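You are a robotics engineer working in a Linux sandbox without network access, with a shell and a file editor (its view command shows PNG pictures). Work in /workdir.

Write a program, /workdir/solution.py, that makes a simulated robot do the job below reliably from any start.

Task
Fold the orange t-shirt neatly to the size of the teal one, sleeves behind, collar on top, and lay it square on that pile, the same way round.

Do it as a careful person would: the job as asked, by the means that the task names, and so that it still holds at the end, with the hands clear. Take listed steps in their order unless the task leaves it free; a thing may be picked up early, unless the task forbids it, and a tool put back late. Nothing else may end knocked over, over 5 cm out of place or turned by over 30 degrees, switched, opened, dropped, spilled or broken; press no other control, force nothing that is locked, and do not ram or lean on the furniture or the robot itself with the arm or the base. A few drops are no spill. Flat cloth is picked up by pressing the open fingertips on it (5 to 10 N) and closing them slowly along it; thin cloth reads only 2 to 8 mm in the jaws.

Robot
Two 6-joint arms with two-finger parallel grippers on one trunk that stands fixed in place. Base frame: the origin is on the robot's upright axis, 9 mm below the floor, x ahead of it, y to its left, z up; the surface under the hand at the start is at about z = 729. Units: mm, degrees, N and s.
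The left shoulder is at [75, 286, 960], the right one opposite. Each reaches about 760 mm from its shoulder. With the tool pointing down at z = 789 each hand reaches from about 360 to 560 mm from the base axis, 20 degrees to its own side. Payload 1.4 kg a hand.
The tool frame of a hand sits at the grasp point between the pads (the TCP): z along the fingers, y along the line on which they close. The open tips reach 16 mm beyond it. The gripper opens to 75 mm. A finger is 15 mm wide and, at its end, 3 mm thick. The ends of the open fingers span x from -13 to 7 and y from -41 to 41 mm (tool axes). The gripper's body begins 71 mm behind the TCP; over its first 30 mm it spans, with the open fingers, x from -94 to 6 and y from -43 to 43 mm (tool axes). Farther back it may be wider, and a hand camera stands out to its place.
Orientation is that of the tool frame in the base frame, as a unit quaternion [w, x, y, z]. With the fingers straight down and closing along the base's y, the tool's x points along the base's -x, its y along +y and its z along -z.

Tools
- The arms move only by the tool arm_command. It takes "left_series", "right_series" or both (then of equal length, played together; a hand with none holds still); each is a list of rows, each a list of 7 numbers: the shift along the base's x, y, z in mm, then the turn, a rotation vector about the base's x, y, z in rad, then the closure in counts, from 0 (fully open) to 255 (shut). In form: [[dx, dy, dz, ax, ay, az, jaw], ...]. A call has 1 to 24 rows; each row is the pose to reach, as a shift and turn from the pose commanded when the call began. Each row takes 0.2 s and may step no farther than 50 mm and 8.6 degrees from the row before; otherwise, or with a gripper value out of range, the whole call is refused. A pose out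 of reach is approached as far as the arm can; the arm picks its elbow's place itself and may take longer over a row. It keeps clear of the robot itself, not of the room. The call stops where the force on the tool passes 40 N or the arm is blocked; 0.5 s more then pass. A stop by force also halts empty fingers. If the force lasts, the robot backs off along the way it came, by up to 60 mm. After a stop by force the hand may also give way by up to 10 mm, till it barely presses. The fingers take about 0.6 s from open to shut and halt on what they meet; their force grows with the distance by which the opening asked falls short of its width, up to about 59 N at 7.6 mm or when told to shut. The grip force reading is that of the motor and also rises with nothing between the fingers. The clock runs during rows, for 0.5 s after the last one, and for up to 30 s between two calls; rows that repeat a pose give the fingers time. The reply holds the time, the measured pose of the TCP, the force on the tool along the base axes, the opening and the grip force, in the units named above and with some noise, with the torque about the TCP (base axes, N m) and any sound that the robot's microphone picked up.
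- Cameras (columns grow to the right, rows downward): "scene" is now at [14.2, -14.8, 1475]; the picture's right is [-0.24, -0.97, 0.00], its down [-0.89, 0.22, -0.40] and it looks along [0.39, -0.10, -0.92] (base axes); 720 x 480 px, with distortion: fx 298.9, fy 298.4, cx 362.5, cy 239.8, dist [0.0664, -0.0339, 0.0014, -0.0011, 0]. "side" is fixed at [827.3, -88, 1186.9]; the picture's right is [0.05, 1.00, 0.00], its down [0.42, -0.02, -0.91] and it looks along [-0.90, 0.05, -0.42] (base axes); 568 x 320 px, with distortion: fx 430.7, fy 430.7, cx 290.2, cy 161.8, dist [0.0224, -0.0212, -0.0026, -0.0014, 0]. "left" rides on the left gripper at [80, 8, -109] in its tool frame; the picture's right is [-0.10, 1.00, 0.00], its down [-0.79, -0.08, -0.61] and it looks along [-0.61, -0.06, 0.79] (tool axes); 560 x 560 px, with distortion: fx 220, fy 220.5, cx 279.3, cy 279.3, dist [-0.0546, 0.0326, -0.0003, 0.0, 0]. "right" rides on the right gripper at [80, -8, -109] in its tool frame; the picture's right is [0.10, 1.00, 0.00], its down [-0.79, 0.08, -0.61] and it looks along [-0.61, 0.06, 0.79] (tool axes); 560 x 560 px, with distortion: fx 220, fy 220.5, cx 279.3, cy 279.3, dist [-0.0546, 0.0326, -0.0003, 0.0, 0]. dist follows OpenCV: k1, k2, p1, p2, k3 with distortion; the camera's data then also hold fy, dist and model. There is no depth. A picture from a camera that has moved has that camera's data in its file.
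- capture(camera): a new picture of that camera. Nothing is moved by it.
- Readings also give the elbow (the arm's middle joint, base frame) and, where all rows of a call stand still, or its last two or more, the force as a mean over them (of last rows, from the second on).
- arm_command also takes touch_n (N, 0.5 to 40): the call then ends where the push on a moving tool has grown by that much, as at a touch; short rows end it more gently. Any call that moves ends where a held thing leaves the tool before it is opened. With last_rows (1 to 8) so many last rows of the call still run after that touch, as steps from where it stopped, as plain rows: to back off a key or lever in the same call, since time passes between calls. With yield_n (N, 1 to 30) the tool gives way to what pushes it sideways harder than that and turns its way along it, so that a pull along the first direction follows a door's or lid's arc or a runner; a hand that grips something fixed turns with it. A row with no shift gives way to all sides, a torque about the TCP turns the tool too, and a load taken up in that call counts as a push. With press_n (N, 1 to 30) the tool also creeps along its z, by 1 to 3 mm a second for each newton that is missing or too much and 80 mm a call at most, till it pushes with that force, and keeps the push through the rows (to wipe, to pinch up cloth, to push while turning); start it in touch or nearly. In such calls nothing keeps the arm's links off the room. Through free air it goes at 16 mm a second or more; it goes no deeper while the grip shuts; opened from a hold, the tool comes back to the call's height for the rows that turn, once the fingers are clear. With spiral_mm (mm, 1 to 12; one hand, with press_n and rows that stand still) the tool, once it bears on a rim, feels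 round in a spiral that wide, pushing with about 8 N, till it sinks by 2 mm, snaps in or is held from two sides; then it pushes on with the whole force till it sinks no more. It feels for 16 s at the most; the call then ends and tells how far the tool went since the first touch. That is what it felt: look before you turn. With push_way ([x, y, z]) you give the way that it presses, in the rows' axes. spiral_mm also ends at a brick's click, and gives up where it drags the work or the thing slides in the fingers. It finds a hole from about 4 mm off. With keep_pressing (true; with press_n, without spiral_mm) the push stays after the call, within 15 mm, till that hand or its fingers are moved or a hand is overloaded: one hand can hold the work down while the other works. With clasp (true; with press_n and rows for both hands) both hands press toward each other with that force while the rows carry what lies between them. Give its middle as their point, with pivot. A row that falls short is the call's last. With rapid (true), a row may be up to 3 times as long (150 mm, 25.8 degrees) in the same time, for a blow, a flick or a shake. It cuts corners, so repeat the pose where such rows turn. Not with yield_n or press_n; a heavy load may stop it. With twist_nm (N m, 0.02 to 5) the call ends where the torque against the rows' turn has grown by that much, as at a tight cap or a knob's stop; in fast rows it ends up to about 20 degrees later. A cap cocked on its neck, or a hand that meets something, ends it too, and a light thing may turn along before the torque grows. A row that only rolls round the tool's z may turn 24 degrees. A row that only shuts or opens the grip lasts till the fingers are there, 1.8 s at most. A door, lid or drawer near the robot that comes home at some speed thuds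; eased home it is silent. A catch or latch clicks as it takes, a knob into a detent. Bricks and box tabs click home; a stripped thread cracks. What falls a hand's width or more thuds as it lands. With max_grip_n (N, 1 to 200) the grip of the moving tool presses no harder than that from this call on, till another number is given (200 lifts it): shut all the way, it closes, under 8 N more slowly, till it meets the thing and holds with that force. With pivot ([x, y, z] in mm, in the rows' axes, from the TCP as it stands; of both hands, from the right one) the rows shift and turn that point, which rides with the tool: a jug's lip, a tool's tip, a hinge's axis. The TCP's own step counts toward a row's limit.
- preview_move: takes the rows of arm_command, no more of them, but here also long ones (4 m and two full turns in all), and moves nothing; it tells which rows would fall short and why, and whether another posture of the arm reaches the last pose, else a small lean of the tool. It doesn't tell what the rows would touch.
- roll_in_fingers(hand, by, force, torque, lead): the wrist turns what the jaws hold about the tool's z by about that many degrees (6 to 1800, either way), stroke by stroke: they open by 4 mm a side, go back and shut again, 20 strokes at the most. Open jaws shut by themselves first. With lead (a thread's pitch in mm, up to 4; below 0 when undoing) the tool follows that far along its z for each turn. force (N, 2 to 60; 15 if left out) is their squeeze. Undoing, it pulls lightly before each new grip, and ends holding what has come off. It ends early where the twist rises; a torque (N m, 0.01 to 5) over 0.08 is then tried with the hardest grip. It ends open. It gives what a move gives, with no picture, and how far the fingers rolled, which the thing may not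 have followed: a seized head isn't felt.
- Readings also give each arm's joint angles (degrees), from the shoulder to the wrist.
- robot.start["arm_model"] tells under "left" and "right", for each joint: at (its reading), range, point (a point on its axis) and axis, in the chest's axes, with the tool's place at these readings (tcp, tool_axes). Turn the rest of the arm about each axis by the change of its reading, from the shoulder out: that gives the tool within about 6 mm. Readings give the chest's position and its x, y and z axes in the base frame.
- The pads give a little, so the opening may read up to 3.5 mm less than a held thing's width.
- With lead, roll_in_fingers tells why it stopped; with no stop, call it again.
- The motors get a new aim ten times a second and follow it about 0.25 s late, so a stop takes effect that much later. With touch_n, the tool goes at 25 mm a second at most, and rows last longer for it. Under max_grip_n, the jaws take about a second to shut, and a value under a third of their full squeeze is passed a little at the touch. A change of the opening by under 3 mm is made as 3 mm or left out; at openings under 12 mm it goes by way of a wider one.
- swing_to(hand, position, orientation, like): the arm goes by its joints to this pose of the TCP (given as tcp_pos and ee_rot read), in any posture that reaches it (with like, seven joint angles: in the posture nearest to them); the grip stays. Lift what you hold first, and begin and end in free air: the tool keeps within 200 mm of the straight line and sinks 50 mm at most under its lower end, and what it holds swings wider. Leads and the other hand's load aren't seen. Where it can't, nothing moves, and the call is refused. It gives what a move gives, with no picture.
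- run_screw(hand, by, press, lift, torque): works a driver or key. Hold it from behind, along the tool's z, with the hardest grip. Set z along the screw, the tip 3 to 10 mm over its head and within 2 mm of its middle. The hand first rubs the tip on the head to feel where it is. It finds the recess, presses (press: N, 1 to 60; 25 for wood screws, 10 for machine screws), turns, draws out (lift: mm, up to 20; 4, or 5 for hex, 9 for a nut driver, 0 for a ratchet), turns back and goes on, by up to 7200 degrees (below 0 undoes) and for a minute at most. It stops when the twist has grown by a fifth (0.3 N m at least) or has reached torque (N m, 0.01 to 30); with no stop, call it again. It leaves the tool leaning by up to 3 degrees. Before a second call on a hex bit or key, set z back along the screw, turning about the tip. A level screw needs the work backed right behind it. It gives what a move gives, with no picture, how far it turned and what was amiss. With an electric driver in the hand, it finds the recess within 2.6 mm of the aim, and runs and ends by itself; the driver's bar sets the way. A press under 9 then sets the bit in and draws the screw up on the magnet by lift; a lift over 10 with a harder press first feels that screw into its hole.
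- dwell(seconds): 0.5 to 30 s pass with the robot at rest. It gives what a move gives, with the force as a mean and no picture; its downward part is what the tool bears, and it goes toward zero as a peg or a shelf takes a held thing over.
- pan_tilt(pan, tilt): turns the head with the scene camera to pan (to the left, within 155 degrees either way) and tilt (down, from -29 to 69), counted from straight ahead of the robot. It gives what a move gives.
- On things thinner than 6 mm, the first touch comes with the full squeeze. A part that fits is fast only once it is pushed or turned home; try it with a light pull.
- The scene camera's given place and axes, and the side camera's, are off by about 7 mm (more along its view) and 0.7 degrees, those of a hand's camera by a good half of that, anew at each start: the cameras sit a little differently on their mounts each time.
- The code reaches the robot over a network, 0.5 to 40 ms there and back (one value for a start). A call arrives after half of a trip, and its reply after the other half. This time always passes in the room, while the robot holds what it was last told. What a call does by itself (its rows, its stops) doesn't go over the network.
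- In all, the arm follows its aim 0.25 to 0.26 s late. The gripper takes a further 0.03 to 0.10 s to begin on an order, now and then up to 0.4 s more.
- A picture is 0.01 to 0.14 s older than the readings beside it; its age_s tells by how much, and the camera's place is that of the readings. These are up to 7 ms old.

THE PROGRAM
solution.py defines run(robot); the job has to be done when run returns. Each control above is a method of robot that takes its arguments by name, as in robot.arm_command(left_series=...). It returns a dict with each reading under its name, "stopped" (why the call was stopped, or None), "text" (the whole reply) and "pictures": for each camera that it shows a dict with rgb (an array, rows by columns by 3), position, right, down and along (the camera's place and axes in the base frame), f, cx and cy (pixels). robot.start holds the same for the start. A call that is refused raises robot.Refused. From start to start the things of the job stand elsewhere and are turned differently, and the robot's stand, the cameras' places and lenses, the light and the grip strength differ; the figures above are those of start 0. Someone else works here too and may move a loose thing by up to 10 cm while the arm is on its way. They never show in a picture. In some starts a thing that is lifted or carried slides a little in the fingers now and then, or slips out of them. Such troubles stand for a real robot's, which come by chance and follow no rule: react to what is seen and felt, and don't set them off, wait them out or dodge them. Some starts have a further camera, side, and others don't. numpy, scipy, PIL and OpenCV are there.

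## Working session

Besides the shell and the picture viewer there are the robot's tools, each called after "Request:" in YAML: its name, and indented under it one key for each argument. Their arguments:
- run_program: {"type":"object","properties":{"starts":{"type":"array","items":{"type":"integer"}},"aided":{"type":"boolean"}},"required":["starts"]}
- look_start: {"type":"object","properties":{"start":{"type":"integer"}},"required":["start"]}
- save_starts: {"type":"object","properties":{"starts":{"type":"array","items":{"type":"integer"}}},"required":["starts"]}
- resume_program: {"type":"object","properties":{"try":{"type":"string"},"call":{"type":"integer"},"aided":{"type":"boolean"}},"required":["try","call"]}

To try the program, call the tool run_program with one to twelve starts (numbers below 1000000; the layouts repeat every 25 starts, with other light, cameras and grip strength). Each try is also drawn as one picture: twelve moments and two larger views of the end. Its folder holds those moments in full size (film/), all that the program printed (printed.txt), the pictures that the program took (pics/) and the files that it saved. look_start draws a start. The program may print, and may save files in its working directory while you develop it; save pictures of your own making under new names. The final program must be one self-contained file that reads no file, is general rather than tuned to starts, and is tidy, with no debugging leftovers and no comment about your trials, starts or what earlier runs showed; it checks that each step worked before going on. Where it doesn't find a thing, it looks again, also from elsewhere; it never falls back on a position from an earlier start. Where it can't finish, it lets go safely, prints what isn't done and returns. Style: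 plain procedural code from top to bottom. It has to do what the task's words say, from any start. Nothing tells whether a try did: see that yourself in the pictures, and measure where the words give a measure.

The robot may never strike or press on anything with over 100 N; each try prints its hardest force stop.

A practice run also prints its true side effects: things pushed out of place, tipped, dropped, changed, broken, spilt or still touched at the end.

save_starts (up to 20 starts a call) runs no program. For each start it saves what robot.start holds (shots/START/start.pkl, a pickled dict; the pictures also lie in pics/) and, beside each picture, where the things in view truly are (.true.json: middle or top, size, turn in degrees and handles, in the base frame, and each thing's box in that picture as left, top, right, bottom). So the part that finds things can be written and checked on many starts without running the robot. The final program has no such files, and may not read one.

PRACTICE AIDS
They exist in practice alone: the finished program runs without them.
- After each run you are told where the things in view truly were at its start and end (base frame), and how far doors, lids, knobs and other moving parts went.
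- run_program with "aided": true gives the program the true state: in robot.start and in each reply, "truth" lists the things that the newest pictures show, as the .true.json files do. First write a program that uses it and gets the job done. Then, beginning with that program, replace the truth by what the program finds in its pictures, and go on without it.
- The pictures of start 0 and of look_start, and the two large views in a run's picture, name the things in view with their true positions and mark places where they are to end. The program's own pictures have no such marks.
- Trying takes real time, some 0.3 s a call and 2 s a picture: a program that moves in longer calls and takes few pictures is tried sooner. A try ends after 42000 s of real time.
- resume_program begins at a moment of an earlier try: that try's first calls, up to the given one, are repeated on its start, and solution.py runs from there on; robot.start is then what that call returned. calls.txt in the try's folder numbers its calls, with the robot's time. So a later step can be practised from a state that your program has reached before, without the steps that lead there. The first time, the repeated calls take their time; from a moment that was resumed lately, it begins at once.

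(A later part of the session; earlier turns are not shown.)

```bash
cd /workdir/dev && cat d_steps.py
```

```text
# ---------------------------------------------------------------- getting to know the place

def search(job, find):
    """Looks for something, turning the head if it doesn't show straight ahead. Gives it and the picture."""
    for pan, tilt in [(0, 60), (-35, 60), (35, 60), (0, 45), (-70, 55), (70, 55)]:
        if job["head"] != (pan, tilt):
            job["reply"] = job["robot"].pan_tilt(pan=pan, tilt=tilt)
            job["head"] = (pan, tilt)
        picture = look(job)
        found = find(job, picture)
        if found is not None:
            break
    return found, picture


def see_pile(job):
    pile, picture = search(job, find_pile)
    if pile is None:
        raise LookupError("the pile of folded shirts was not found")
    return pile, picture


def see_shirt(job, height=6.0):
    """The outline of the shirt, taken to lie this high, and the picture. Also notes where the pile is now."""
    outline, picture = search(job, lambda job, picture: find_shirt(job, picture, height))
    if outline is None:
        raise LookupError("the orange t-shirt was not found")
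    if not shut_hands(job) and depth_in(outline, job["pile"][:2]) < -40:
        pile = find_pile(job, picture)
        if pile is not None:
            if np.linalg.norm(pile - job["pile"]) > 10:
                job["plans"] = None
            job["pile"] = pile
    return outline, picture


def feel_table(job, outline):
    """Finds the table's height by lowering a hand on a bare spot until it is held up."""
    spots = every(np.arange(320, 561, 20), np.arange(-500, 501, 20))
    room = np.minimum(free_room(job, spots), [-depth_in(outline, spot) for spot in spots])
    costs = np.array([abs(reach_of(hand, spots) - 440) + 5 * over(100, room) for hand in HANDS])
    which, k = np.unravel_index(costs.argmin(), costs.shape)
    hand, spot = HANDS[which], spots[k]
    rot = tool_rot(heading(spot - BASE[hand][:2]), 15)
    travel(job, {hand: stance_at(above(job, spot, 140), rot, 30)})
    play(job, {hand: [stance_at(above(job, spot, height), rot, 30) for height in (100, 65, 45, 36, 28, 20, 12)]})
    for start in range(4, -60, -16):
        play(job, {hand: [stance_at(above(job, spot, height), rot, 30) for height in (start, start - 8)]})
        reached = tip_of(measured(job, hand))[2]
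        if job["reply"]["stopped"] or reached > tip_of(job["aim"][hand])[2] + 12:
            job["table_z"] = reached - 5
            break
    let_go(job, [hand])


def calibrate_camera(job, outline):
    """Finds how the scene camera sits on its mount by showing it the fingertips over the table."""
    sightings = []
    for x, y, yaw in [(400, 580, 35), (340, 350, 10), (570, 290, 0), (490, 110, 0), (310, 130, 0)]:
        places = {hand: np.array([x, SIDE[hand] * y]) for hand in HANDS}
        rots = {hand: tool_rot(SIDE[hand] * yaw, np.interp(x, [400, 570], [0, 15])) for hand in HANDS}
        high = {hand: stance_at(above(job, places[hand], 145), rots[hand], 75) for hand in HANDS}
        travel(job, high)
        picture = look(job)
        sightings += [find_fingertip(picture, *measured(job, hand), -SIDE[hand]) for hand in HANDS]
        low = {hand: stance_at(above(job, places[hand], 70), rots[hand], 75)
               for hand in HANDS if depth_in(outline, places[hand]) < -70}
        if low:
            play(job, {hand: line(high[hand], low[hand], 3) for hand in low})
            picture = look(job)
            sightings += [find_fingertip(picture, *measured(job, hand), -SIDE[hand]) for hand in low]
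            travel(job, high)
    park(job)
    tips, pixels, scores = map(np.array, zip(*sightings))
    weights = np.clip(scores - 0.5, 0, 1)[:, None]

    def misses(fix):
        return np.r_[(weights * (project(corrected(picture, fix), tips) - pixels)).ravel(),
                     fix / [6, 6, 10, 0.6, 0.6, 0.6]]

    job["camera_fix"] = least_squares(misses, np.zeros(6), loss="soft_l1").x


def survey(job):
    """Finds the pile, the table and its height."""
    for calibrated in (False, True):
        job["pile"], picture = see_pile(job)
        job["table"], job["home"] = find_table(job, picture), job["pile"]
        if not calibrated:
            outline, _ = see_shirt(job)
            feel_table(job, outline)
            calibrate_camera(job, outline)


# ---------------------------------------------------------------- spreading the shirt out

def turned_grips(grips, hands, pose):
    """The grips' orientations, set upright, once they are side by side in the pose's frame, the first on the left."""
    first, second = (grips[hand][0] for hand in hands)
    turn = pose[2] + 90 - heading(first - second)
    return {hand: tool_rot(heading(rot[:, 1]) - 90 + turn) for hand, (_, rot) in grips.items()}


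def lift_taut(job, grips, height):
    """Lifts two grips over the table and draws them apart until the cloth is taut. Gives their span, or None."""
    left, right = (grips[hand][0] for hand in HANDS)
    span = np.linalg.norm(left - right) - 15
    poses = every(np.arange(400, 561, 20), np.arange(-120, 121, 20), np.arange(-20, 21, 5))
    edge = sum(over(60 + outside_box(placed([u, 0], poses), job["table"], TABLE_SIZE)) for u in (-220, 0, 220))
    pose = poses[np.argmin(edge + np.linalg.norm((poses - [460, 0, 0]) * [1, 1, 4], axis=-1) ** 2 / 150)]
    raised = {hand: [(above(job, place, rise), rot) for rise in (60, 160)] for hand, (place, rot) in grips.items()}
    rots = turned_grips(grips, HANDS, pose)
    for hand in HANDS:
        raised[hand].append((above(job, placed([SIDE[hand] * span / 2, 0], pose), height), rots[hand]))
    holding = carry(job, raised, [35, 55, 70])
    while holding and span < 600:
        reached = np.linalg.norm(tip_of(measured(job, "left")) - tip_of(measured(job, "right")))
        if span - reached > 22:
            return reached - 0.35 * (span - reached)
        span += 40
        rots = {hand: job["aim"][hand][1] for hand in HANDS}
        holding = follow(job, pose, {hand: [(SIDE[hand] * span / 2, 0, height)] for hand in HANDS}, rots, [40])
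    return None


def trail_out(job, hand):
    """Lifts the shirt by one hand and, keeping hold, lays it drawn out so that the other hand can reach its end."""
    route = [(0, 330, 560), (0, 400, 500), (0, 40, 70), (0, 0, 40)]
    cost = (route_cost({hand: route}) + 2 * ground_cost(job, every([-50, 50], [0, 150, 300, 450]))
            + route_cost({hand: 2 * route[-1:], OTHER[hand]: [(0, 320), (0, 450)]}))
    pose = LAY_POSES[cost.argmin()]
    tip, rot = tip_of(job["aim"][hand]), tool_rot(heading(pose[:2] - BASE[hand][:2]), 15)
    rise = (*local(tip[:2], pose), max(200, height_of(job, hand)))
    job["down"] = pose[2]
    if not follow(job, pose, {hand: [rise] + route}, {hand: rot}, [50, 70, 30, 55, 25]):
        let_go(job, [hand])


def set_down(job):
    """After a slip or a stop: lays down what is still held and parks the arms."""
    holding = [hand for hand in HANDS if holds(job, hand)][:1]
    idle = [hand for hand in HANDS if hand not in holding]
    if not holding:
        let_go(job, shut_hands(job) or HANDS)
        return
    let_go(job, idle)
    trail_out(job, holding[0])


def hanging_outline(job, span):
    """The outline of the hanging shirt: x down from the hands, y toward the left one."""
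    left, right = (tip_of(measured(job, hand)) for hand in HANDS)
    middle, (drop, across) = (left + right) / 2, np.moveaxis(GRID, -1, 0)
    view = resample(look(job), middle[:2] + across[..., None] * unit(left - right)[:2], middle[2] - drop)
    mask = is_orange(view) & (drop > 0) & (drop < 430) & (abs(across) < span / 2 + 50)
    outline = largest_outline(ndimage.binary_opening(mask, iterations=8), 15000)
    return every([0, 330], [-150, 150])[[0, 1, 3, 2]] if outline is None else outline


def corner_grips(job, outline):
    """Grips on two far-apart corners, by preference on such as hung low before; or None."""
    spots = [(corner + (bite(job) + 6) * inward, heading(inward)) for corner, inward in find_corners(outline)]
    spots = [spot for spot in spots if firm_ground(job, spot[0])]
    down = np.zeros(2) if job["down"] is None else way(job["down"])

    def length(pair):
        return np.linalg.norm(pair[0][0] - pair[1][0])

    pairs = list(itertools.combinations(spots, 2))
    pairs = [pair for pair in pairs if length(pair) > np.clip(0.75 * max(map(length, pairs)), 150, 250)]
    pairs.sort(key=lambda pair: length(pair) + max(place @ down for place, _ in pair), reverse=True)
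    return next(filter(None, (grips_for(job, pair, 0.3) for pair in pairs)), None)


def lower_grips(job, outline, kept):
    """Grips on what hung lowest before the shirt was laid down, or None; and whether they may be on the hem."""
    if job["down"] is None or job["misses"] > 3:
        return None, False
    corners = lower_corners(outline, job["down"])
    if len(corners) + len(kept) != 2:
        return None, False
    if kept:
        near = outline[np.linalg.norm(outline - corners, axis=-1) < 45]
        inwards, orders = heading(near.mean(0) - corners - 3 * way(job["down"])), [[OTHER[hand] for hand in kept]]
    else:
        inwards, orders = heading(corners[0] - corners[-1]) - np.array([135, 45]), itertools.permutations(HANDS)
    spots = list(zip(corners + (bite(job) + 8) * way(inwards), inwards))
    cost, grips = cheapest(choose_grips(job, dict(zip(hands, spots)), 0.3) for hands in orders)
    if cost > OUT_OF_REACH or not all(firm_ground(job, place) for place, _ in spots):
        return None, False
    return grips, not kept and max(bulge(outline, corners)) < 30


def plan_open_lay(job, span, outline):
    """The pose and the routes by which the hanging shirt is laid flat with its lower corners within reach."""
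    drop, choices = outline[:, 0].max(), []
    profile = [(drop + 45, drop + 70), (drop + 35, drop + 25), (60, 55), (30, 18), (0, 12)]
    footprint = np.r_[outline[::len(outline) // 20 + 1], every([60, 180], [-70, 70]), [(0, span / 2), (0, -span / 2)]]
    for hands in itertools.permutations(HANDS):
        to_frame = np.array([[0, 1], [SIDE[hands[0]], 0]])
        routes = side_by_side(hands, span, profile)
        corners = 1.05 * farthest(outline, [-40, 40]) @ to_frame
        cost = (route_cost(routes) + 8 * ground_cost(job, footprint @ to_frame)
                + 2 * route_cost({hands[int(u < 0)]: [(u, v)] for u, v in corners})
                + sum(3 * over(80, free_room(job, placed(corner, LAY_POSES))) for corner in corners))
        choices.append((cost.min(), LAY_POSES[cost.argmin()], routes))
    return cheapest(choices)[1:]


def lay_open(job, grips, span):
    """Lays the hanging shirt flat. If only one corner hung low, the hand that is farther from it keeps its hold."""
    pose, routes = plan_open_lay(job, span, hanging_outline(job, span))
    if not follow(job, pose, routes, turned_grips(grips, routes, pose), [60, 20, 50, 30, 20]):
        set_down(job)
        return
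    corners, keeper = lower_corners(see_shirt(job)[0], pose[2]), None
    if len(corners) == 1:
        keeper = max(HANDS, key=lambda hand: np.linalg.norm(placed(routes[hand][-1], pose) - corners[0]))
        if job["keepers"][-2:] == [keeper, keeper]:
            keeper = OTHER[keeper]
    print("PLAN open", pose, corners.ravel(), keeper)
    job["keepers"].append(keeper)
    job["down"] = pose[2]
    let_go(job, [hand for hand in HANDS if hand != keeper])


def draw_nearer(job, outline):
    """Takes the outermost bit of the shirt that one hand can reach and trails it out between the arms."""
    middle = outline.mean(0)
    edges = sorted(outline[::8], key=lambda place: -np.linalg.norm(place - middle))
    for deeper, edge in itertools.product((6, 40), edges):
        inward = unit(middle - edge)
        place = edge + (bite(job) + deeper) * inward
        grips = firm_ground(job, place) and grips_for(job, [(place, heading(inward))], 0.3)
        if grips:
            if pinch(job, grips):
                trail_out(job, *grips)
            return


def take_by_hem(job):
    """Lifts the shirt by its hem and gives the grips and their span; or spreads it out further and gives None."""
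    outline, _ = see_shirt(job)
    print("STEP")
    kept = {hand: (tip_of(job["aim"][hand])[:2], job["aim"][hand][1]) for hand in shut_hands(job)}
    grips, by_hem = lower_grips(job, outline, kept)
    if kept and not grips:
        let_go(job, kept)
        return None
    grips = grips or corner_grips(job, outline)
    if not grips or (len(job["keepers"]) > 4 and not by_hem and not kept):
        job["keepers"] = []
        draw_nearer(job, outline)
    elif pinch(job, grips):
        grips.update(kept)
        job["down"] = None
        span = lift_taut(job, grips, 500 if by_hem else 480)
        if span is None:
            set_down(job)
        elif by_hem and 230 < span < 330:
            job["keepers"] = []
            return grips, min(span, 292)
        else:
            lay_open(job, grips, span)
    return None
```

```bash
cd /workdir/dev && cat e_fold.py
```

```text
# ---------------------------------------------------------------- folding the sides
# The shirt hangs by the corners of its hem and its top is laid down. One hand, the keeper, holds on to its corner;
# the other takes the shoulder on that side. Laid face down by these two, that side falls over the back.
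# A lay with the hands in the same order as before turns the shirt over; so it is laid until that brings the back up.
# In both lays the first of the hands is on the pose's left; side is 1 if that one is the keeper, else -1.

COLLAR_LAY = [(130, 490), (55, 420), (-50, 380), (-150, 330), (-240, 272), (-310, 220)]
SIDE_LAY = [(420, 405), (70, 50), (35, 18), (0, 12)]
SIDE_SPAN = 372.0  # from the hem's corner to the grip on the shoulder
SHOULDER_GRIP = 99.0  # from the middle line
KEEPER_REST = np.array([185.0, -300.0, 130.0])
FRONT, UNCLEAR, BACK = 1, 0, -1  # which face of the shirt is up


def arc(start, end, rise):
    """A route over which an edge is turned from one point (u, v) to another."""
    turns = np.linspace(0, np.pi, 7)[1:]
    return np.c_[start + np.outer(1 - np.cos(turns), np.subtract(end, start)) / 2, 14 + rise * over(np.sin(turns)) ** 1.6]


def turn_over(job, grips, pose, routes, onward):
    """Carries an edge over and lets go of it while moving onward, which uncurls it. False if it was lost before."""
    rots = {hand: rot for hand, (_, rot) in grips.items()}
    done = follow(job, pose, routes, rots, [28] * len(routes["left"]))
    if done:
        set_gap(job, HANDS, 24)
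        follow(job, pose, {hand: route[-1] + onward + np.outer([0, 40], UP) for hand, route in routes.items()}, rots, [15, 25])
    let_go(job, HANDS, 24)
    return done


def plan_lays(job):
    """For each order of the hands and each keeper: the cost and the best pose of the collar's lay, and of the side's."""
    if job["plans"]:
        return job["plans"]
    collar_lays, side_lays = {}, {}
    top = np.r_[every([-170, -60, 60, 170], [0, -120]), every([-120, 0, 120], [70, -200])]
    body = np.r_[every([-225, -120, -15, 90, 190], [5, 100, 190, 280]), [(-165, 350), (-90, 320)]]
    askew_to_camera = over(abs((LAY_POSES[:, :2] * way(LAY_POSES[:, 2] + 90)).sum(-1)), 40)
    top_cost = 4 * ground_cost(job, top) + 1.5 * askew_to_camera
    for side in (1, -1):
        body_cost = 6 * ground_cost(job, body * [side, 1]) + 2 * over(
            50, outside_box(placed((-side * 150, 410), LAY_POSES), job["pile"], PILE_SIZE))
        for hands in itertools.permutations(HANDS):
            keeper, other = hands[::side]
            cost = (top_cost + 0.7 * route_cost(side_by_side(hands, SHIRT_WIDTH, COLLAR_LAY))
                    + 2 * route_cost({keeper: [KEEPER_REST * [side, 1, 1]], other: [(side * SHOULDER_GRIP, -50)]}))
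            collar_lays[hands, keeper] = cost.min(), LAY_POSES[cost.argmin()]
            cost = (body_cost + route_cost(side_by_side(hands, SIDE_SPAN, SIDE_LAY[::3]))
                    + 2 * route_cost({keeper: [(side * 160, 270)], other: [(-side * 155, 330)]}))
            side_lays[hands, keeper] = cost.min(), LAY_POSES[cost.argmin()]
    job["plans"] = collar_lays, side_lays
    return job["plans"]


def choose_side_lay(job, hands, keeper, face):
    """After this lay of the collar: the cost, the hands' order and the pose of the side's lay, and the face then up.

    The cloth lies smoothest after a second lay, with fresh grips, away from the robot.
    """
    choices = []
    for order, next_face, penalty in ((hands, -face, 130), (hands[::-1], face, 80)):
        cost, pose = plan_lays(job)[1][order, keeper]
        choices.append((cost + penalty * (next_face == BACK) + 60 * (order == HANDS), order, pose, next_face))
    return cheapest(choices)


def choose_collar_lay(job, wished):
    """The cost, the hands' order (as wished, if that goes well), the keeper and the pose of the collar's lay."""
    return cheapest((cost + 2 * over(cost, 250) + choose_side_lay(job, hands, keeper, FRONT)[0] + 150 * (hands != wished),
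                     hands, keeper, pose) for (hands, keeper), (cost, pose) in plan_lays(job)[0].items())


def lay_collar(job, grips, span):
    """Lays the shirt's top down. Gives the hands' order, the keeper, the pose and the face that is up; or None."""
    wished = tuple(grips)
    for attempt in range(2):
        _, hands, keeper, pose = choose_collar_lay(job, wished)
        upright = turned_grips(grips, hands, pose)
        splayed = {hand: turned(at(way(pose[2]), 0), tilt) @ upright[hand] for hand, tilt in zip(hands, (-25, 25))}
        if not (follow(job, pose, side_by_side(hands, span, COLLAR_LAY[:1]), upright, [45])
                and follow(job, pose, side_by_side(hands, span, COLLAR_LAY[1:]), splayed, [35, 40, 40, 40, 35])):
            set_down(job)
            return None
        outline, picture = see_shirt(job)
        neck, width, misfit = find_neck(outline, pose)
        mark = collar_mark(picture, neck, job["table_z"] + 6)
        print("PLAN collar %.0f w%.0f m%.2f" % (misfit, width, mark), np.r_[placed([0, -100], neck), neck[2]], local(neck[:2], pose), pose, keeper)
        if misfit < 60 and 72 < width < 116 and not 0.4 < mark < 0.5:
            return hands, keeper, pose, FRONT if mark > 0.45 else BACK
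        if attempt > 0 and misfit < 105:
            return hands, keeper, pose, UNCLEAR
        carry(job, {hand: [(above(job, tip_of(job["aim"][hand]), 490), upright[hand])] for hand in HANDS}, [55])
        wished = hands[::-1] if mark < 0.4 else hands
    lay_open(job, grips, span)
    return None


def shoulder_spot(job, outline, neck, side):
    """The place on the shoulder where its side is to fold, and the heading to close along."""
    u = side * SHOULDER_GRIP
    return placed([u, np.clip(edge_along(outline, neck, u, True), -55, -10) - bite(job) - 4], neck), neck[2] + 90


def take_shoulder(job, hand, side, pose):
    """Pinches the shoulder of the top that was laid at this pose. Gives the grip, or None."""
    for _ in range(4):
        outline, _ = see_shirt(job)
        neck, width, cost = find_neck(outline, pose)
        print("PLAN neck %.0f w%.0f" % (cost, width), np.r_[placed([0, -100], neck), neck[2]], local(neck[:2], pose))
        cost, grips = choose_grips(job, {hand: shoulder_spot(job, outline, neck, side)}, 2.0)
        if cost < OUT_OF_REACH and pinch(job, grips, 42):
            return grips[hand]
    return None


def lay_side(job, grips, hands, side, pose):
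    """Lifts the shirt by hem corner and shoulder, lays it flat and turns that corner in. False if a hand lost it."""
    apart = over(SIDE_SPAN - 20, np.linalg.norm(grips["left"][0] - grips["right"][0])) / 2
    raised = {hand: [(above(job, place + [0, SIDE[hand] * min(apart, out)], max(height, height_of(job, hand))), rot)
                     for out, height in ((0, 60), (30, 190), (50, 330))] for hand, (place, rot) in grips.items()}
    rots, corner = turned_grips(grips, hands, pose), np.array([side * SIDE_SPAN / 2, 0])
    done = (carry(job, raised, [35, 55, 55])
            and follow(job, pose, side_by_side(hands, SIDE_SPAN, SIDE_LAY[:1]), rots, [45])
            and follow(job, pose, side_by_side(hands, SIDE_SPAN, SIDE_LAY[1:]), rots, [65, 30, 20])
            and follow(job, pose, {hands[::side][0]: arc(corner, corner + [-side * 2, 98], 48)}, rots, [25] * 6))
    if done:
        let_go(job, HANDS, 34)
    else:
        set_down(job)
    return done


def measure_half_folded(outline, side, pose):
    """Of the shirt as the side's lay leaves it: the neck's pose, or None; how far from the middle line the fold runs."""
    expected = np.r_[placed([-side * 230, 90], pose), pose[2] - side * 95]
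    neck, _, misfit = find_neck(outline, expected, NECK_MARKS[side * NECK_MARKS[:, 0] > -70])
    corner = outline[np.argmax(local(outline, neck) @ [side, -1])]
    neck[2] = heading(neck[:2] - corner + side * SHIRT_WIDTH / 2 * way(neck[2] + 90))
    fold = -(side * sides_at(outline, neck, [-70, -130, -190, -370])).min(1)
    print("PLAN S1 %.0f" % misfit, np.r_[placed([side * 60, -210], neck), neck[2]], fold, local(corner, neck))
    return (neck if misfit < 90 and local(corner, neck)[1] < 45 - SHIRT_LENGTH else None), fold


def take_open_side(job, hands, side, pose):
    """Pinches the hem's corner and the shoulder on the side that lies open. Gives the grips, or None."""
    keeper, other = hands[::side]
    for _ in range(3):
        outline, _ = see_shirt(job)
        neck, _ = measure_half_folded(outline, side, pose)
        if neck is None:
            break
        inward = neck[2] - side * 45
        corner = farthest(outline, inward + 180) + (bite(job) + 8) * way(inward)
        cost, grips = choose_grips(job, {keeper: (corner, inward), other: shoulder_spot(job, outline, neck, side)}, 1.0)
        if cost < OUT_OF_REACH and pinch(job, grips, 42):
            return grips
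    return None


def fold_first_side(job, grips, hands, keeper, pose, face):
    """Lays the shirt face down with one side over its back. Gives the hands' order, the side and the pose; or None."""
    side = 1 if hands[0] == keeper else -1
    rest, rots = KEEPER_REST * [side, 1, 1], turned_grips(grips, hands, pose)
    let_go(job, [OTHER[keeper]])
    shoulder = follow(job, pose, {keeper: [rest]}, rots, [40]) and take_shoulder(job, OTHER[keeper], side, pose)
    if not shoulder:
        set_down(job)
        return None
    grips = {keeper: (placed(rest, pose), rots[keeper]), OTHER[keeper]: shoulder}
    _, order, pose, face = choose_side_lay(job, hands, keeper, face)
    hands, side, flap_on_top = order, 1 if order[0] == keeper else -1, order == hands
    for lays in range(1, 6):
        if not grips or not lay_side(job, grips, hands, side, pose):
            break
        outline, picture = see_shirt(job)
        neck, fold = measure_half_folded(outline, side, pose)
        if neck is not None:
            print("PLAN face", face, collar_mark(picture, neck, job["table_z"] + 6))
            if collar_mark(picture, neck, job["table_z"] + 6) > (0.6 if face == BACK else 0.45):
                face = FRONT
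            elif face == BACK and flap_on_top and (76 if lays < 3 else 68) < fold[:3].mean() < 106:
                return hands, side, pose
        face, flap_on_top = BACK if face == FRONT else FRONT, True
        grips = lays < 5 and take_open_side(job, hands, side, pose)
        job["down"] = None if grips else pose[2]
    return None


def fold_second_side(job, hands, side, pose):
    """Turns the other sleeve and side over the back. Gives the heading of the collar, or None."""
    keeper, other = hands[::side]
    for _ in range(3):
        outline, _ = see_shirt(job)
        neck, first_fold = measure_half_folded(outline, side, pose)
        if neck is None:
            break
        points = local(outline, neck) * [side, 1]
        tip, corner = (points[np.argmax(points @ outward)] for outward in ([1, 0.45], [1, -1]))
        starts = {other: tip - bite(job) * np.array([1.4, 0.8]), keeper: corner - bite(job) * np.array([1.4, -1.0])}
        folds = {other: np.clip(195 - first_fold[:3].mean(), 92, 116), keeper: np.clip(189 - first_fold[3], 94, 114)}
        cost, grips = choose_grips(job, {hand: (placed(start * [side, 1], neck), neck[2] + 90)
                                         for hand, start in starts.items()}, 0.3)
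        if cost < OUT_OF_REACH and pinch(job, grips, 42):
            routes = {hand: arc((u, v), (2 * folds[hand] - u, v), 0.85 * (u - folds[hand])) * [side, 1, 1]
                      for hand, (u, v) in starts.items()}
            return neck[2] if turn_over(job, grips, neck, routes, [-side * 45, 0, 8]) else None
    return None


# ---------------------------------------------------------------- folding in half

HALF_SPAN = 120.0
HALF_LINE = -234.0  # the grips on the shoulders are mirrored in this line
HALF_FOLD = np.array([(0.04, 52), (0.16, 112), (0.34, 147), (0.56, 140), (0.79, 91), (0.95, 43), (1, 30)])  # share, height
STRIP_MARKS = [(0, -85), (0, -335)]  # where the strip is pressed to slide it
STRIP_MIDDLE, FOLDED_MIDDLE = (0, -210), (0, -345)


def measure_strip(outline, collar):
    """The pose of the strip's collar end, in line with the middles of both its ends; None if it is no neat strip."""
    lengthwise = heading(np.linalg.eigh(np.cov(outline.T))[1][:, 1])
    pose = np.r_[outline.mean(0), collar + wrap(2 * (lengthwise - collar)) / 2]
    levels = np.array([-395.0, -370, -345, -110, -85, -60])
    for _ in range(3):
        pose[:2] = placed([0, local(outline, pose)[:, 1].max()], pose)
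        slope, offset = np.polyfit(levels, sides_at(outline, pose, levels).mean(1), 1)
        pose = np.r_[placed([offset, 0], pose), pose[2] + np.degrees(np.arctan(slope))]
    width, length = np.ptp(local(outline, pose), axis=0)
    print("PLAN strip %.0f %.0f" % (width, length), np.r_[placed([0, -210], pose), pose[2]], np.ptp(sides_at(outline, pose, np.arange(-60, -401, -40)), axis=1))
    waist = np.ptp(sides_at(outline, pose, [-140, -200, -260]), axis=1).mean()
    return pose if waist > 148 and width < 210 and abs(length - SHIRT_LENGTH) < 35 else None


def between(start, goal, share, pivot=(0.0, 0.0)):
    """The pose part of the way to the goal, if the point pivot of the frame goes straight."""
    angle = start[..., 2] + share * wrap(goal[..., 2] - start[..., 2])
    middle = (1 - share) * placed(pivot, start) + share * placed(pivot, goal)
    origin = placed(np.negative(pivot), np.concatenate([middle, angle[..., None]], -1))
    return np.concatenate([origin, angle[..., None]], -1)


def pressing_rots(job, hand, mark, poses):
    """The cost and the orientations in which a hand stays on a point of the cloth as this passes through poses."""
    places = placed(mark, poses)
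    turns = np.round((poses[:, 2] - poses[0, 2]) / 5).astype(int)
    order = np.array([np.roll(np.arange(len(GRIP_ROTS)).reshape(-1, 72), -turn, 1) for turn in turns])
    costs = np.array([pressing_cost(job, hand, place)[picks] for place, picks in zip(places, order)])
    total = costs.min(1).mean(0) + 0.1 * abs(wrap(2 * (GRIP_YAWS[:72] - poses[0, 2])))
    yaw = total.argmin()
    return total[yaw], [GRIP_ROTS[picks[cost[:, yaw].argmin(), yaw]] for picks, cost in zip(order, costs)]


def slide(job, marks, poses, height=8, push=0.3):
    """Presses open fingertips on points of a folded shirt and slides it, as it lies, through the poses."""
    waypoints = {}
    for hand, mark in marks.items():
        places, rots = placed(mark, poses), pressing_rots(job, hand, mark, poses)[1]
        ground = ground_at(job, places[0])
        waypoints[hand] = ([(above(job, places[0], ground + height + 32), rots[0])]
                           + [(above(job, place, ground + height) - push * give_of(hand, place), rot)
                              for place, rot in zip(places, rots)]
                           + [(above(job, places[-1], ground + rise), rots[-1]) for rise in (6, 40, 130)])
    grips = {hand: (points[0][0][:2], points[0][1]) for hand, points in waypoints.items()}
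    if hover(job, grips, 75) and carry(job, waypoints, [40, 10] + [15] * (len(poses) - 1) + [1 + 3 * push, 18, 50]):
        park(job)
    else:
        let_go(job, marks, 75)


def plan_half_fold(job, strip):
    """The best pose of the strip for carrying its collar away from the robot, and where the hands press to slide it."""
    marks = dict(zip(HANDS, sorted(STRIP_MARKS, key=lambda mark: -heading(placed(mark, strip)))))
    footprint = every([-95, 0, 95], np.linspace(0, -440, 5))
    berth, _, side = plan_draw(job)
    cost = (route_cost(side_by_side(HANDS[::-1], HALF_SPAN, [(-38, 0), (-425, 30), (-470, 30)]), 116)
            + 0.5 * route_cost({hand: [(*mark, 0)] for hand, mark in marks.items()}, 140)
            + 0.5 * abs(wrap(LAY_POSES[:, 2] - 180)) + 10 * over(abs(wrap(LAY_POSES[:, 2] - strip[2])), 125)
            + 0.15 * np.linalg.norm(placed(FOLDED_MIDDLE, LAY_POSES) - placed(BESIDE_PILE * [side, 1], berth), axis=-1)
            + sum(8 * over(15, free_room(job, placed((u, 0), LAY_POSES))) for u in (-70, 70)))
    for share, weight in ((0.25, 2), (0.5, 2), (0.75, 2), (1, 6)):
        cost += weight * ground_cost(job, footprint, between(strip, LAY_POSES, share, STRIP_MIDDLE))
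    return LAY_POSES[cost.argmin()], marks


def fold_in_half(job, collar):
    """Slides the strip to where both hands have room and folds it in half. Gives the collar's new heading, or None."""
    for attempt in range(6):
        outline, _ = see_shirt(job, 12)
        strip = measure_strip(outline, collar)
        if strip is None:
            break
        starts = {hand: (u, np.clip(edge_along(outline, strip, u, True), -25, -10) - bite(job) - 3)
                  for hand, u in zip(HANDS, (-HALF_SPAN / 2, HALF_SPAN / 2))}
        cost, grips = choose_grips(job, {hand: (placed(start, strip), strip[2]) for hand, start in starts.items()}, 1.0)
        outer_finger_lower = turned(at(way(strip[2] + 90), 0), 5)
        if attempt == 0 or cost > OUT_OF_REACH:
            goal, marks = plan_half_fold(job, strip)
            poses = np.array([between(strip, goal, share, STRIP_MIDDLE) for share in np.linspace(0, 1, 8)])
            slide(job, marks, poses)
            collar = poses[4, 2]
        elif pinch(job, {hand: (place, outer_finger_lower @ rot) for hand, (place, rot) in grips.items()}, 44):
            routes = {hand: np.array([(u, v + 2 * share * (HALF_LINE - v), height) for share, height in HALF_FOLD])
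                      for hand, (u, v) in starts.items()}
            return strip[2] + 180 if turn_over(job, grips, strip, routes, [0, -48, -6]) else None
    return None
```

```bash
cd /workdir/dev && cat f_run.py
```

```text
# ---------------------------------------------------------------- moving the pile
# Where it is in the way or hard to get at, the pile is slid aside for a while. job["home"] is where it belongs.

SLIDE_LAG, TURN_LAG = 10.0, 5.0  # by which a thing that is slid trails the hand's command
PILE_MARKS = every([-40, -20, 0, 20, 40], [-65, -45, -25, 0, 30, 50, 70])  # where the pile may be pressed to slide it


def pose_miss(pose, goal):
    return np.r_[local(pose[:2], goal), wrap(pose[2] - goal[2])]


def shifted(pose, point):
    return np.r_[placed(point, pose), pose[2]]


def slide_poses(start, goal, count):
    """Poses from the start to a little beyond the goal."""
    shift, turn = goal[:2] - start[:2], wrap(goal[2] - start[2])
    beyond = goal + at(unit(shift) * min(SLIDE_LAG, np.linalg.norm(shift)), np.clip(turn, -TURN_LAG, TURN_LAG))
    return np.array([between(start, beyond, share) for share in np.linspace(0, 1, count)])


def overhang_of(job, pose):
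    """How far a folded shirt at this pose comes into the last centimetre of the table, or beyond it."""
    return over(outside_box(placed(FOLDED_SHAPE, pose), job["table"], TABLE_SIZE).max() + 10)


def off_track(job, places, goal):
    """How far places are from the ground that the pile crosses on its way to this pose."""
    return np.min([outside_box(places, pose, PILE_SIZE) for pose in slide_poses(job["pile"], goal, 7)], 0)


def plan_pile_slide(job, goal):
    """The cost of sliding the uncovered pile to a pose, the hand with the point that it presses, and the poses on the way.

    Fingers that lean far, to reach far, lose their hold on it.
    """
    poses, course, choices = slide_poses(job["pile"], goal, 7), unit(local(goal[:2], job["pile"])), []
    for hand, mark in itertools.product(HANDS, PILE_MARKS):
        cost = max(pressing_cost(job, hand, place).min() + 1.5 * over(reach_of(hand, place), 590)
                   for place in placed(mark, poses[::6]))
        choices.append((cost + np.linalg.norm(mark - 30 * course) / 2 + abs(mark @ way(heading(course) + 90)), {hand: mark}, poses))
    return cheapest(choices)


def slide_pile(job, goal, tolerance):
    for _ in range(4):
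        if np.all(abs(pose_miss(job["pile"], goal)) < tolerance):
            return
        cost, marks, poses = plan_pile_slide(job, goal)
        if cost > 2 * OUT_OF_REACH:
            return
        print("PLAN pile", job["pile"], goal, int(cost), marks)
        slide(job, marks, poses, -14, 0.8)
        job["pile"], job["plans"] = goal, None
        job["pile"] = see_pile(job)[0]


def make_room(job):
    """Slides the pile away from where both hands work, if it leaves them too little room."""
    crowding = choose_collar_lay(job, HANDS)[0]
    if crowding < 345:
        return
    if shut_hands(job):
        let_go(job, shut_hands(job))
    outline, _ = see_shirt(job)
    work = choose_collar_lay(dict(job, pile=np.zeros(3), plans=None), HANDS)[3]
    choices = [(crowding, job["pile"])]
    for hand in HANDS:
        goals = []
        for spot in every(np.arange(260, 686, 25), SIDE[hand] * np.arange(100, 651, 25)):
            goal, reach = at(spot, job["pile"][2]), reach_of(hand, spot)
            brush = over(-off_track(job, outline[::4], goal).min())
            if 280 < reach < 615 and overhang_of(job, goal) == 0 and brush < 50:
                effort = 100 + np.linalg.norm(spot - job["home"][:2]) / 2 + over(reach, 570) + 3 * brush
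                goals.append((effort + 2 * over(330, abs(spot[1] - work[1])), effort, goal))
        choices += [(choose_collar_lay(dict(job, pile=goal, plans=None), HANDS)[0] + effort, goal)
                    for _, effort, goal in sorted(goals, key=lambda entry: entry[0])[:9:3]]
    slide_pile(job, cheapest(choices)[1], (35, 35, 30))


def resting_pose(job):
    """Where the pile is left: at home, but a little farther out if the shirt on it would brush the shelf."""
    corners = placed(every([-1, 1], [-1, 1]) * PILE_SIZE / 2, job["home"])
    return job["home"] + [np.clip(SHELF_HALF[0] - corners[:, 0].min(), 0, 30), 0, 0]


def plan_push(job, pile):
    """The cost, the hand, its places and its orientation for pushing the pile from this pose to where it is left.

    The open fingers push one edge with their flat side, or lean until their sloping side stands upright.
    """
    goal, choices = resting_pose(job), []
    need = local(goal[:2], pile)
    run = abs(need).max()
    normal, turn = np.sign(need) * (abs(need) == run), np.clip(wrap(goal[2] - pile[2]), -0.12 * run, 0.12 * run)
    depth = abs(normal) @ PILE_SIZE / 2
    edge = np.clip(depth * (normal - need / run) + 2 * turn * normal[::-1] * [-1, 1], -45, 45) - (depth + 4) * normal
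    start, end = placed(edge, pile), placed(edge, np.r_[goal[:2], pile[2] + turn])
    inward = pile[2] + heading(normal[::-1])
    off_course = abs(wrap(GRIP_YAWS - inward - turn))
    awry = 6 * np.minimum(off_course + abs(GRIP_LEANS - 45), 180 - off_course + abs(GRIP_LEANS + 5))
    for hand, short in itertools.product(HANDS, (0, 10, 20, 30)):
        places = np.r_[[start - 30 * way(inward)], np.linspace(start, end - min(short, run / 2) * way(inward), 4)]
        cost = awry + np.max([strain(dict(job, pile=goal), hand, above(job, place, 14), GRIP_ROTS) for place in places], 0) / 2
        choices.append((cost.min() + 3 * short, hand, places, GRIP_ROTS[cost.argmin()]))
    return cheapest(choices)


def push_home(job):
    """Pushes the pile, with the shirt on it, back to where it belongs."""
    for _ in range(4):
        if at_home(job, 38):
            return
        cost, hand, places, rot = plan_push(job, job["pile"])
        print("PLAN push", job["pile"], pose_miss(job["pile"], job["home"]), int(cost), hand)
        if cost > 2 * OUT_OF_REACH:
            return
        clear = places[-1] + places[0] - places[1]
        route = [(places[0], 55)] + [(place, 15) for place in (*places, clear)] + [(clear, 55)]
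        if hover(job, {hand: (places[0], rot)}, 75):
            done = carry(job, {hand: [(above(job, *point), rot) for point in route]}, [40, 12, 10, 10, 10, 10, 15, 25])
            job["pile"] = job["pile"] + at((places[-1] if done else tip_of(job["aim"][hand])[:2]) - places[1], 0)
        let_go(job, [hand], 75)
        job["pile"] = find_covered_pile(job, look(job))


def at_home(job, tolerance=48):
    miss = pose_miss(job["pile"], job["home"])
    return np.linalg.norm(miss[:2]) < tolerance and abs(miss[2]) < 28


# ---------------------------------------------------------------- stacking
# The folded shirt keeps its shape when it is drawn by one side, near the fold, along the line from its middle.

FOLDED_SIZE = np.array([187.0, 217.0])
BESIDE_PILE = np.array([224.0, 156.0])  # where it starts, on the pile's left (side 1) or, mirrored, on its right
DRAW_GRIP = np.array([-75.0, -50.0])
DRAW_ROUTE = [(0.03, 50), (0.14, 92), (0.3, 112), (0.45, 124), (0.58, 130), (0.7, 130), (0.82, 120), (0.91, 100),
              (1, 66)]  # share of the way, height
STRETCH = np.array([13.0, 13.0])  # how far the cloth spreads out beyond the pinch once it is let go
TUG_ROUTE = [(0.15, 80), (0.7, 86), (1, 66)]
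ON_PILE = PILE_HEIGHT + 10
FOLDED_MARK = (0, -25)  # where the folded shirt is pressed to slide it
PATS = np.r_[every([-45, -15, 15, 45], [-74]), every([45, 15, -15, -45], [-92])]


def measure_folded(job, collar, height):
    """The pose and size of the folded shirt whose collar points about this way, and how far anything sticks out."""
    outline, picture = see_shirt(job, height)
    edge = outline[~behind_shelf(picture, outline, job["table_z"] + height)][::3]
    shape = (FOLDED_SHAPE - FOLDED_SHAPE.min(0)) / np.ptp(FOLDED_SHAPE, axis=0) - 0.5
    doubt = 12 if 3 * len(edge) > 0.9 * len(outline) else 1.5

    def misses(guess):
        return np.r_[distance_to(local(edge, guess), shape * guess[3:]), 20 * over(abs(guess[2] - collar), 35),
                     (guess[3:] - FOLDED_SIZE) / doubt]

    fits = [least_squares(misses, np.r_[outline.mean(0), collar + turn, FOLDED_SIZE], loss="soft_l1", f_scale=3, max_nfev=40)
            for turn in (-25, 0, 25)]
    best = min(fits, key=lambda fit: fit.cost).x
    return best[:3], best[3:], outside_box(outline, best, best[3:]).max()


def measure_on_pile(job):
    """The same for the shirt that lies on the pile. Also notes where the pile is now."""
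    job["pile"] = find_covered_pile(job, look(job))
    folded, size, jut = measure_folded(job, job["pile"][2], ON_PILE)
    print("PLAN top %.0f %.0f %.0f" % (*size, jut), job["pile"], pose_miss(folded, job["pile"]))
    return folded, size, jut


def slide_folded(job, start, goal):
    """Slides the folded shirt round the pile toward the goal, as far as one hand can. Gives its heading."""
    poses = slide_poses(start, goal, 13)
    first, last = local(poses[[0, -1], :2], job["pile"])
    radii = np.linspace(np.linalg.norm(first), np.linalg.norm(last), len(poses))
    points = radii[:, None] * way(heading(first) + np.linspace(0, wrap(heading(last) - heading(first)), len(poses)))
    outward = points - np.clip(points, -PILE_SIZE / 2, PILE_SIZE / 2)
    points += over(125, np.linalg.norm(outward, axis=-1, keepdims=True)) * unit(outward)
    limit = np.divide(TABLE_SIZE, 2) - 110
    poses[1:, :2] = placed(np.clip(local(placed(points[1:], job["pile"]), job["table"]), -limit, limit), job["table"])
    _, hand, count = cheapest((pressing_rots(job, hand, FOLDED_MARK, poses[:count])[0] - 12 * count, hand, count)
                              for hand in HANDS for count in (13, 9, 5))
    slide(job, {hand: FOLDED_MARK}, poses[:count])
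    return poses[count - 1, 2]


def waiting_pose(job, start, berth):
    """The pose nearest to this one at which the folded shirt is out of the pile's way to its berth."""
    spots = every(np.arange(260, 701, 20), np.arange(-600, 601, 20))
    room = np.minimum(off_track(job, spots, berth) - 20, free_room(job, spots))
    cost = (np.linalg.norm(spots - start[:2], axis=-1) + 20 * over(150, room)
            + np.min([reach_cost(hand, spots) for hand in HANDS], 0))
    return at(spots[cost.argmin()], start[2])


def draw_grip(job, hand, point, folded):
    """The cost and the orientation of a pinch at this point of the folded shirt's side, the outer finger lower."""
    side, start, end = -np.sign(point[0]), placed(point, folded), placed(point, job["pile"])
    cost = 3 * pressing_cost(job, hand, start) + abs(wrap(2 * (GRIP_YAWS - folded[2] + side * 15))) / 2
    for share, height in DRAW_ROUTE[-3::2]:
        cost += strain(job, hand, above(job, start + share * (end - start), height), GRIP_ROTS) / 2
    return (cost.min() + 3 * over(260, end[0]),
            turned(at(way(folded[2] - side * 15), 0), side * 10) @ GRIP_ROTS[cost.argmin()])


def plan_draw(job):
    """Where the pile best stands for the folded shirt to be drawn onto it, and by which hand and from which side."""
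    home, choices = resting_pose(job), []
    roomy_side = np.sign(local(job["table"][:2], home)[0])
    for shift in range(-200, 241, 40):
        berth = shifted(home, (0, shift))
        effort = shift and 40 + max(0.2 * shift, -0.5 * shift) + plan_push(job, berth)[0] + 8 * overhang_of(job, berth)
        for hand, side in itertools.product(HANDS, (1, -1)):
            start = shifted(berth, BESIDE_PILE * [side, 1])
            cost = (draw_grip(dict(job, pile=berth), hand, DRAW_GRIP * [side, 1], start)[0] + 8 * overhang_of(job, start)
                    + min(pressing_cost(job, slider, placed(FOLDED_MARK, start)).min() for slider in HANDS) / 2
                    + over(reach_of(hand, berth[:2]), 560))
            choices.append((cost + effort + 300 * (side != roomy_side), berth, hand, side))
    return cheapest(choices)[1:]


def swing_of(point, course, rot, collar):
    """By what angle the shirt will swing its collar toward the side it came from, pinched so and drawn along a course."""
    side = -np.sign(point[0])
    twist = side * wrap(2 * (heading(rot[:, 1]) - 90 - collar)) / 2
    return side * wrap(heading(point) - heading(course)) + 10 * rot[:2, 2] @ way(collar) + 0.35 * (twist + 13)


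def draw_onto_pile(job, folded, size, hand, side, profile):
    """Pinches the shirt's side through all layers and draws it square onto the pile. False if the pinch missed.

    The way bows out to undo the shirt's swing.
    """
    pile, point, misses = job["pile"], (DRAW_GRIP - (size - FOLDED_SIZE) / 2) * [side, 1], job["misses"]
    place, rot = placed(point, folded), draw_grip(job, hand, point, folded)[1]
    if not pinch(job, {hand: (place, rot)}, 60 if misses else 56):
        return False
    if job["reply"][hand + "_grip_width"] < 5.5 and misses < 2:
        job["misses"] = misses + 1
        let_go(job, [hand], 56)
        return False
    start, rots = local(place, pile), {hand: turned(UP, wrap(pile[2] - folded[2]) / 2 - 3 * side) @ rot}
    end = point + STRETCH * [side, 1] * (1 if profile is DRAW_ROUTE else 0.5)
    course = end - start
    bow = 0.018 * np.clip(swing_of(point, course, rot, folded[2]), -6, 10) * side * np.array([course[1], -course[0]])
    print("PLAN bow %.1f" % swing_of(point, course, rot, folded[2]), bow)
    points = [start + share * course + np.sin(np.pi * share) * bow for share, _ in profile]
    route = [(*step, height + sag_of(hand, placed(step, pile))) for step, (_, height) in zip(points, profile)]
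    if follow(job, pile, {hand: route}, rots, [9] * len(route)):
        short = end - local(tip_of(measured(job, hand))[:2], pile)
        print("PLAN short", short)
        follow(job, pile, {hand: [(*(end + short * over(1 - 6 / np.linalg.norm(short))), ON_PILE)]}, rots, [9])
    let_go(job, [hand], 50)
    return True


def pat_down(job):
    """Presses the fold flat with the open fingertips, where a hand can get at it."""
    pile = job["pile"]
    askew = abs(wrap(2 * (GRIP_YAWS - pile[2]))) / 2
    choices = []
    for hand in HANDS:
        places = [place for place in placed(PATS, pile) if (pressing_cost(job, hand, place) + askew).min() < 60 and place[0] > 215]
        cost = sum(pressing_cost(job, hand, place) - 200 for place in places) + 4 * askew
        choices.append((cost.min(), hand, places, GRIP_ROTS[cost.argmin()]))
    _, hand, places, rot = cheapest(choices)
    if places:
        if hover(job, {hand: (places[0], rot)}, 75):
            carry(job, {hand: [(above(job, place, height), rot) for place in places for height in (100, 60, 40, 40, 100)]},
                  [40, 20, 8, 8, 25] * len(places))
        let_go(job, [hand], 75)


def square_up(job, hand, side):
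    """Draws the shirt on if it fell short on the pile, and pats it down."""
    for _ in range(2):
        folded, size, _ = measure_on_pile(job)
        short = local(folded[:2], job["pile"]) @ unit(BESIDE_PILE * [side, 1])
        if short < 17 or outside_box(placed(DRAW_GRIP * [side, 1], folded), job["pile"], PILE_SIZE) > -15:
            break
        draw_onto_pile(job, folded, size, hand, side, TUG_ROUTE)
    pat_down(job)


def lay_on_pile(job, collar):
    """Brings the folded shirt beside the pile and from there on top of it. False if it isn't neat enough for that."""
    berth, hand, side = plan_draw(job)
    berthed = False
    for attempt in range(10):
        folded, size, jut = measure_folded(job, collar, 12)
        if np.any(abs(size - PILE_SIZE) > 30) or jut > 20:
            print("PLAN packet %.0f %.0f %.0f" % (*size, jut), folded)
            break
        if not berthed and off_track(job, placed(FOLDED_SHAPE, folded), berth).min() > 10:
            slide_pile(job, berth, (20, 20, 10))
            berthed = True
        start = shifted(job["pile"] if berthed else berth, BESIDE_PILE * [side, 1])
        print("PLAN packet %.0f %.0f %.0f" % (*size, jut), folded, pose_miss(folded, start), hand, side)
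        if not berthed:
            collar = slide_folded(job, folded, waiting_pose(job, start, berth))
        elif np.any(abs(pose_miss(folded, start)) / [25, 25, 6] > max(1, attempt / 3)):
            collar = slide_folded(job, folded, start)
        elif draw_onto_pile(job, folded, size, hand, side, DRAW_ROUTE):
            square_up(job, hand, side)
            return True
    return False


def lies_neatly(job, slack=0.0):
    """Whether the shirt lies square on the pile, the size of the others, with nothing sticking out."""
    folded, size, jut = measure_on_pile(job)
    miss, excess = abs(pose_miss(folded, job["pile"])), size - PILE_SIZE
    faults = [*abs(excess), *(miss[:2] + abs(excess) / 2), *(miss[:2] + excess / 2), miss[2], jut]
    return np.all(faults < np.array([22, 22, 22, 22, 18, 18, 7, 15]) + slack)


def take_off_pile(job):
    """Puts the shirt, which lies badly on the pile, back on the table."""
    for _ in range(4):
        if not shut_hands(job):
            draw_nearer(job, see_shirt(job, ON_PILE)[0])


# ---------------------------------------------------------------- the job

LAST_RETRY = 100.0  # seconds after which the shirt is no longer taken off the pile to be folded anew
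PATIENCE = 400.0  # seconds after which no new attempt is begun


def fold_and_stack(job):
    """One attempt, from the shirt as it lies. Gives what is still not done, or None."""
    hold = take_by_hem(job)
    collar_lay = hold and lay_collar(job, *hold)
    side_lay = collar_lay and fold_first_side(job, hold[0], *collar_lay)
    if not side_lay:
        return "the t-shirt is not folded"
    collar = fold_second_side(job, *side_lay)
    if collar is None:
        return "the t-shirt's sides are not folded"
    collar = fold_in_half(job, collar)
    if collar is None:
        return "the t-shirt is not folded in half"
    if not lay_on_pile(job, collar):
        make_room(job)
        return "the t-shirt is not on the pile"
    neat, may_retry = lies_neatly(job), job["reply"]["clock"] < LAST_RETRY
    if neat or not may_retry:
        push_home(job)
    if neat and lies_neatly(job, slack=4):
        return None
    job["given_up"] = not may_retry
    if may_retry:
        take_off_pile(job)
        make_room(job)
    return "the t-shirt does not lie neatly on the pile"


def run(robot):
    job = {"robot": robot, "reply": robot.start, "adrift": set(), "camera_fix": np.zeros(6), "head": None,
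           "table_z": 729.0, "pile": None, "down": None, "keepers": [], "plans": None, "misses": 0, "given_up": False}
    job["aim"] = {hand: (*measured(job, hand), 75) for hand in HANDS}
    try:
        park(job)
        survey(job)
        make_room(job)
        undone = fold_and_stack(job)
        while undone and not job["given_up"] and job["reply"]["clock"] < PATIENCE:
            undone = fold_and_stack(job)
        if shut_hands(job):
            let_go(job, shut_hands(job))
        if undone and not at_home(job) and off_track(job, see_shirt(job)[0], job["home"]).min() > 20:
            slide_pile(job, job["home"], (20, 20, 10))
        if not at_home(job):
            print("Not done: the pile is not back in its place.")
    except (LookupError, robot.Refused) as trouble:
        undone = f"the t-shirt is not on the pile ({trouble})"
        if shut_hands(job):
            set_down(job)
            let_go(job, HANDS)
    print(f"Not done: {undone}." if undone else "The t-shirt lies folded on the pile.")
```

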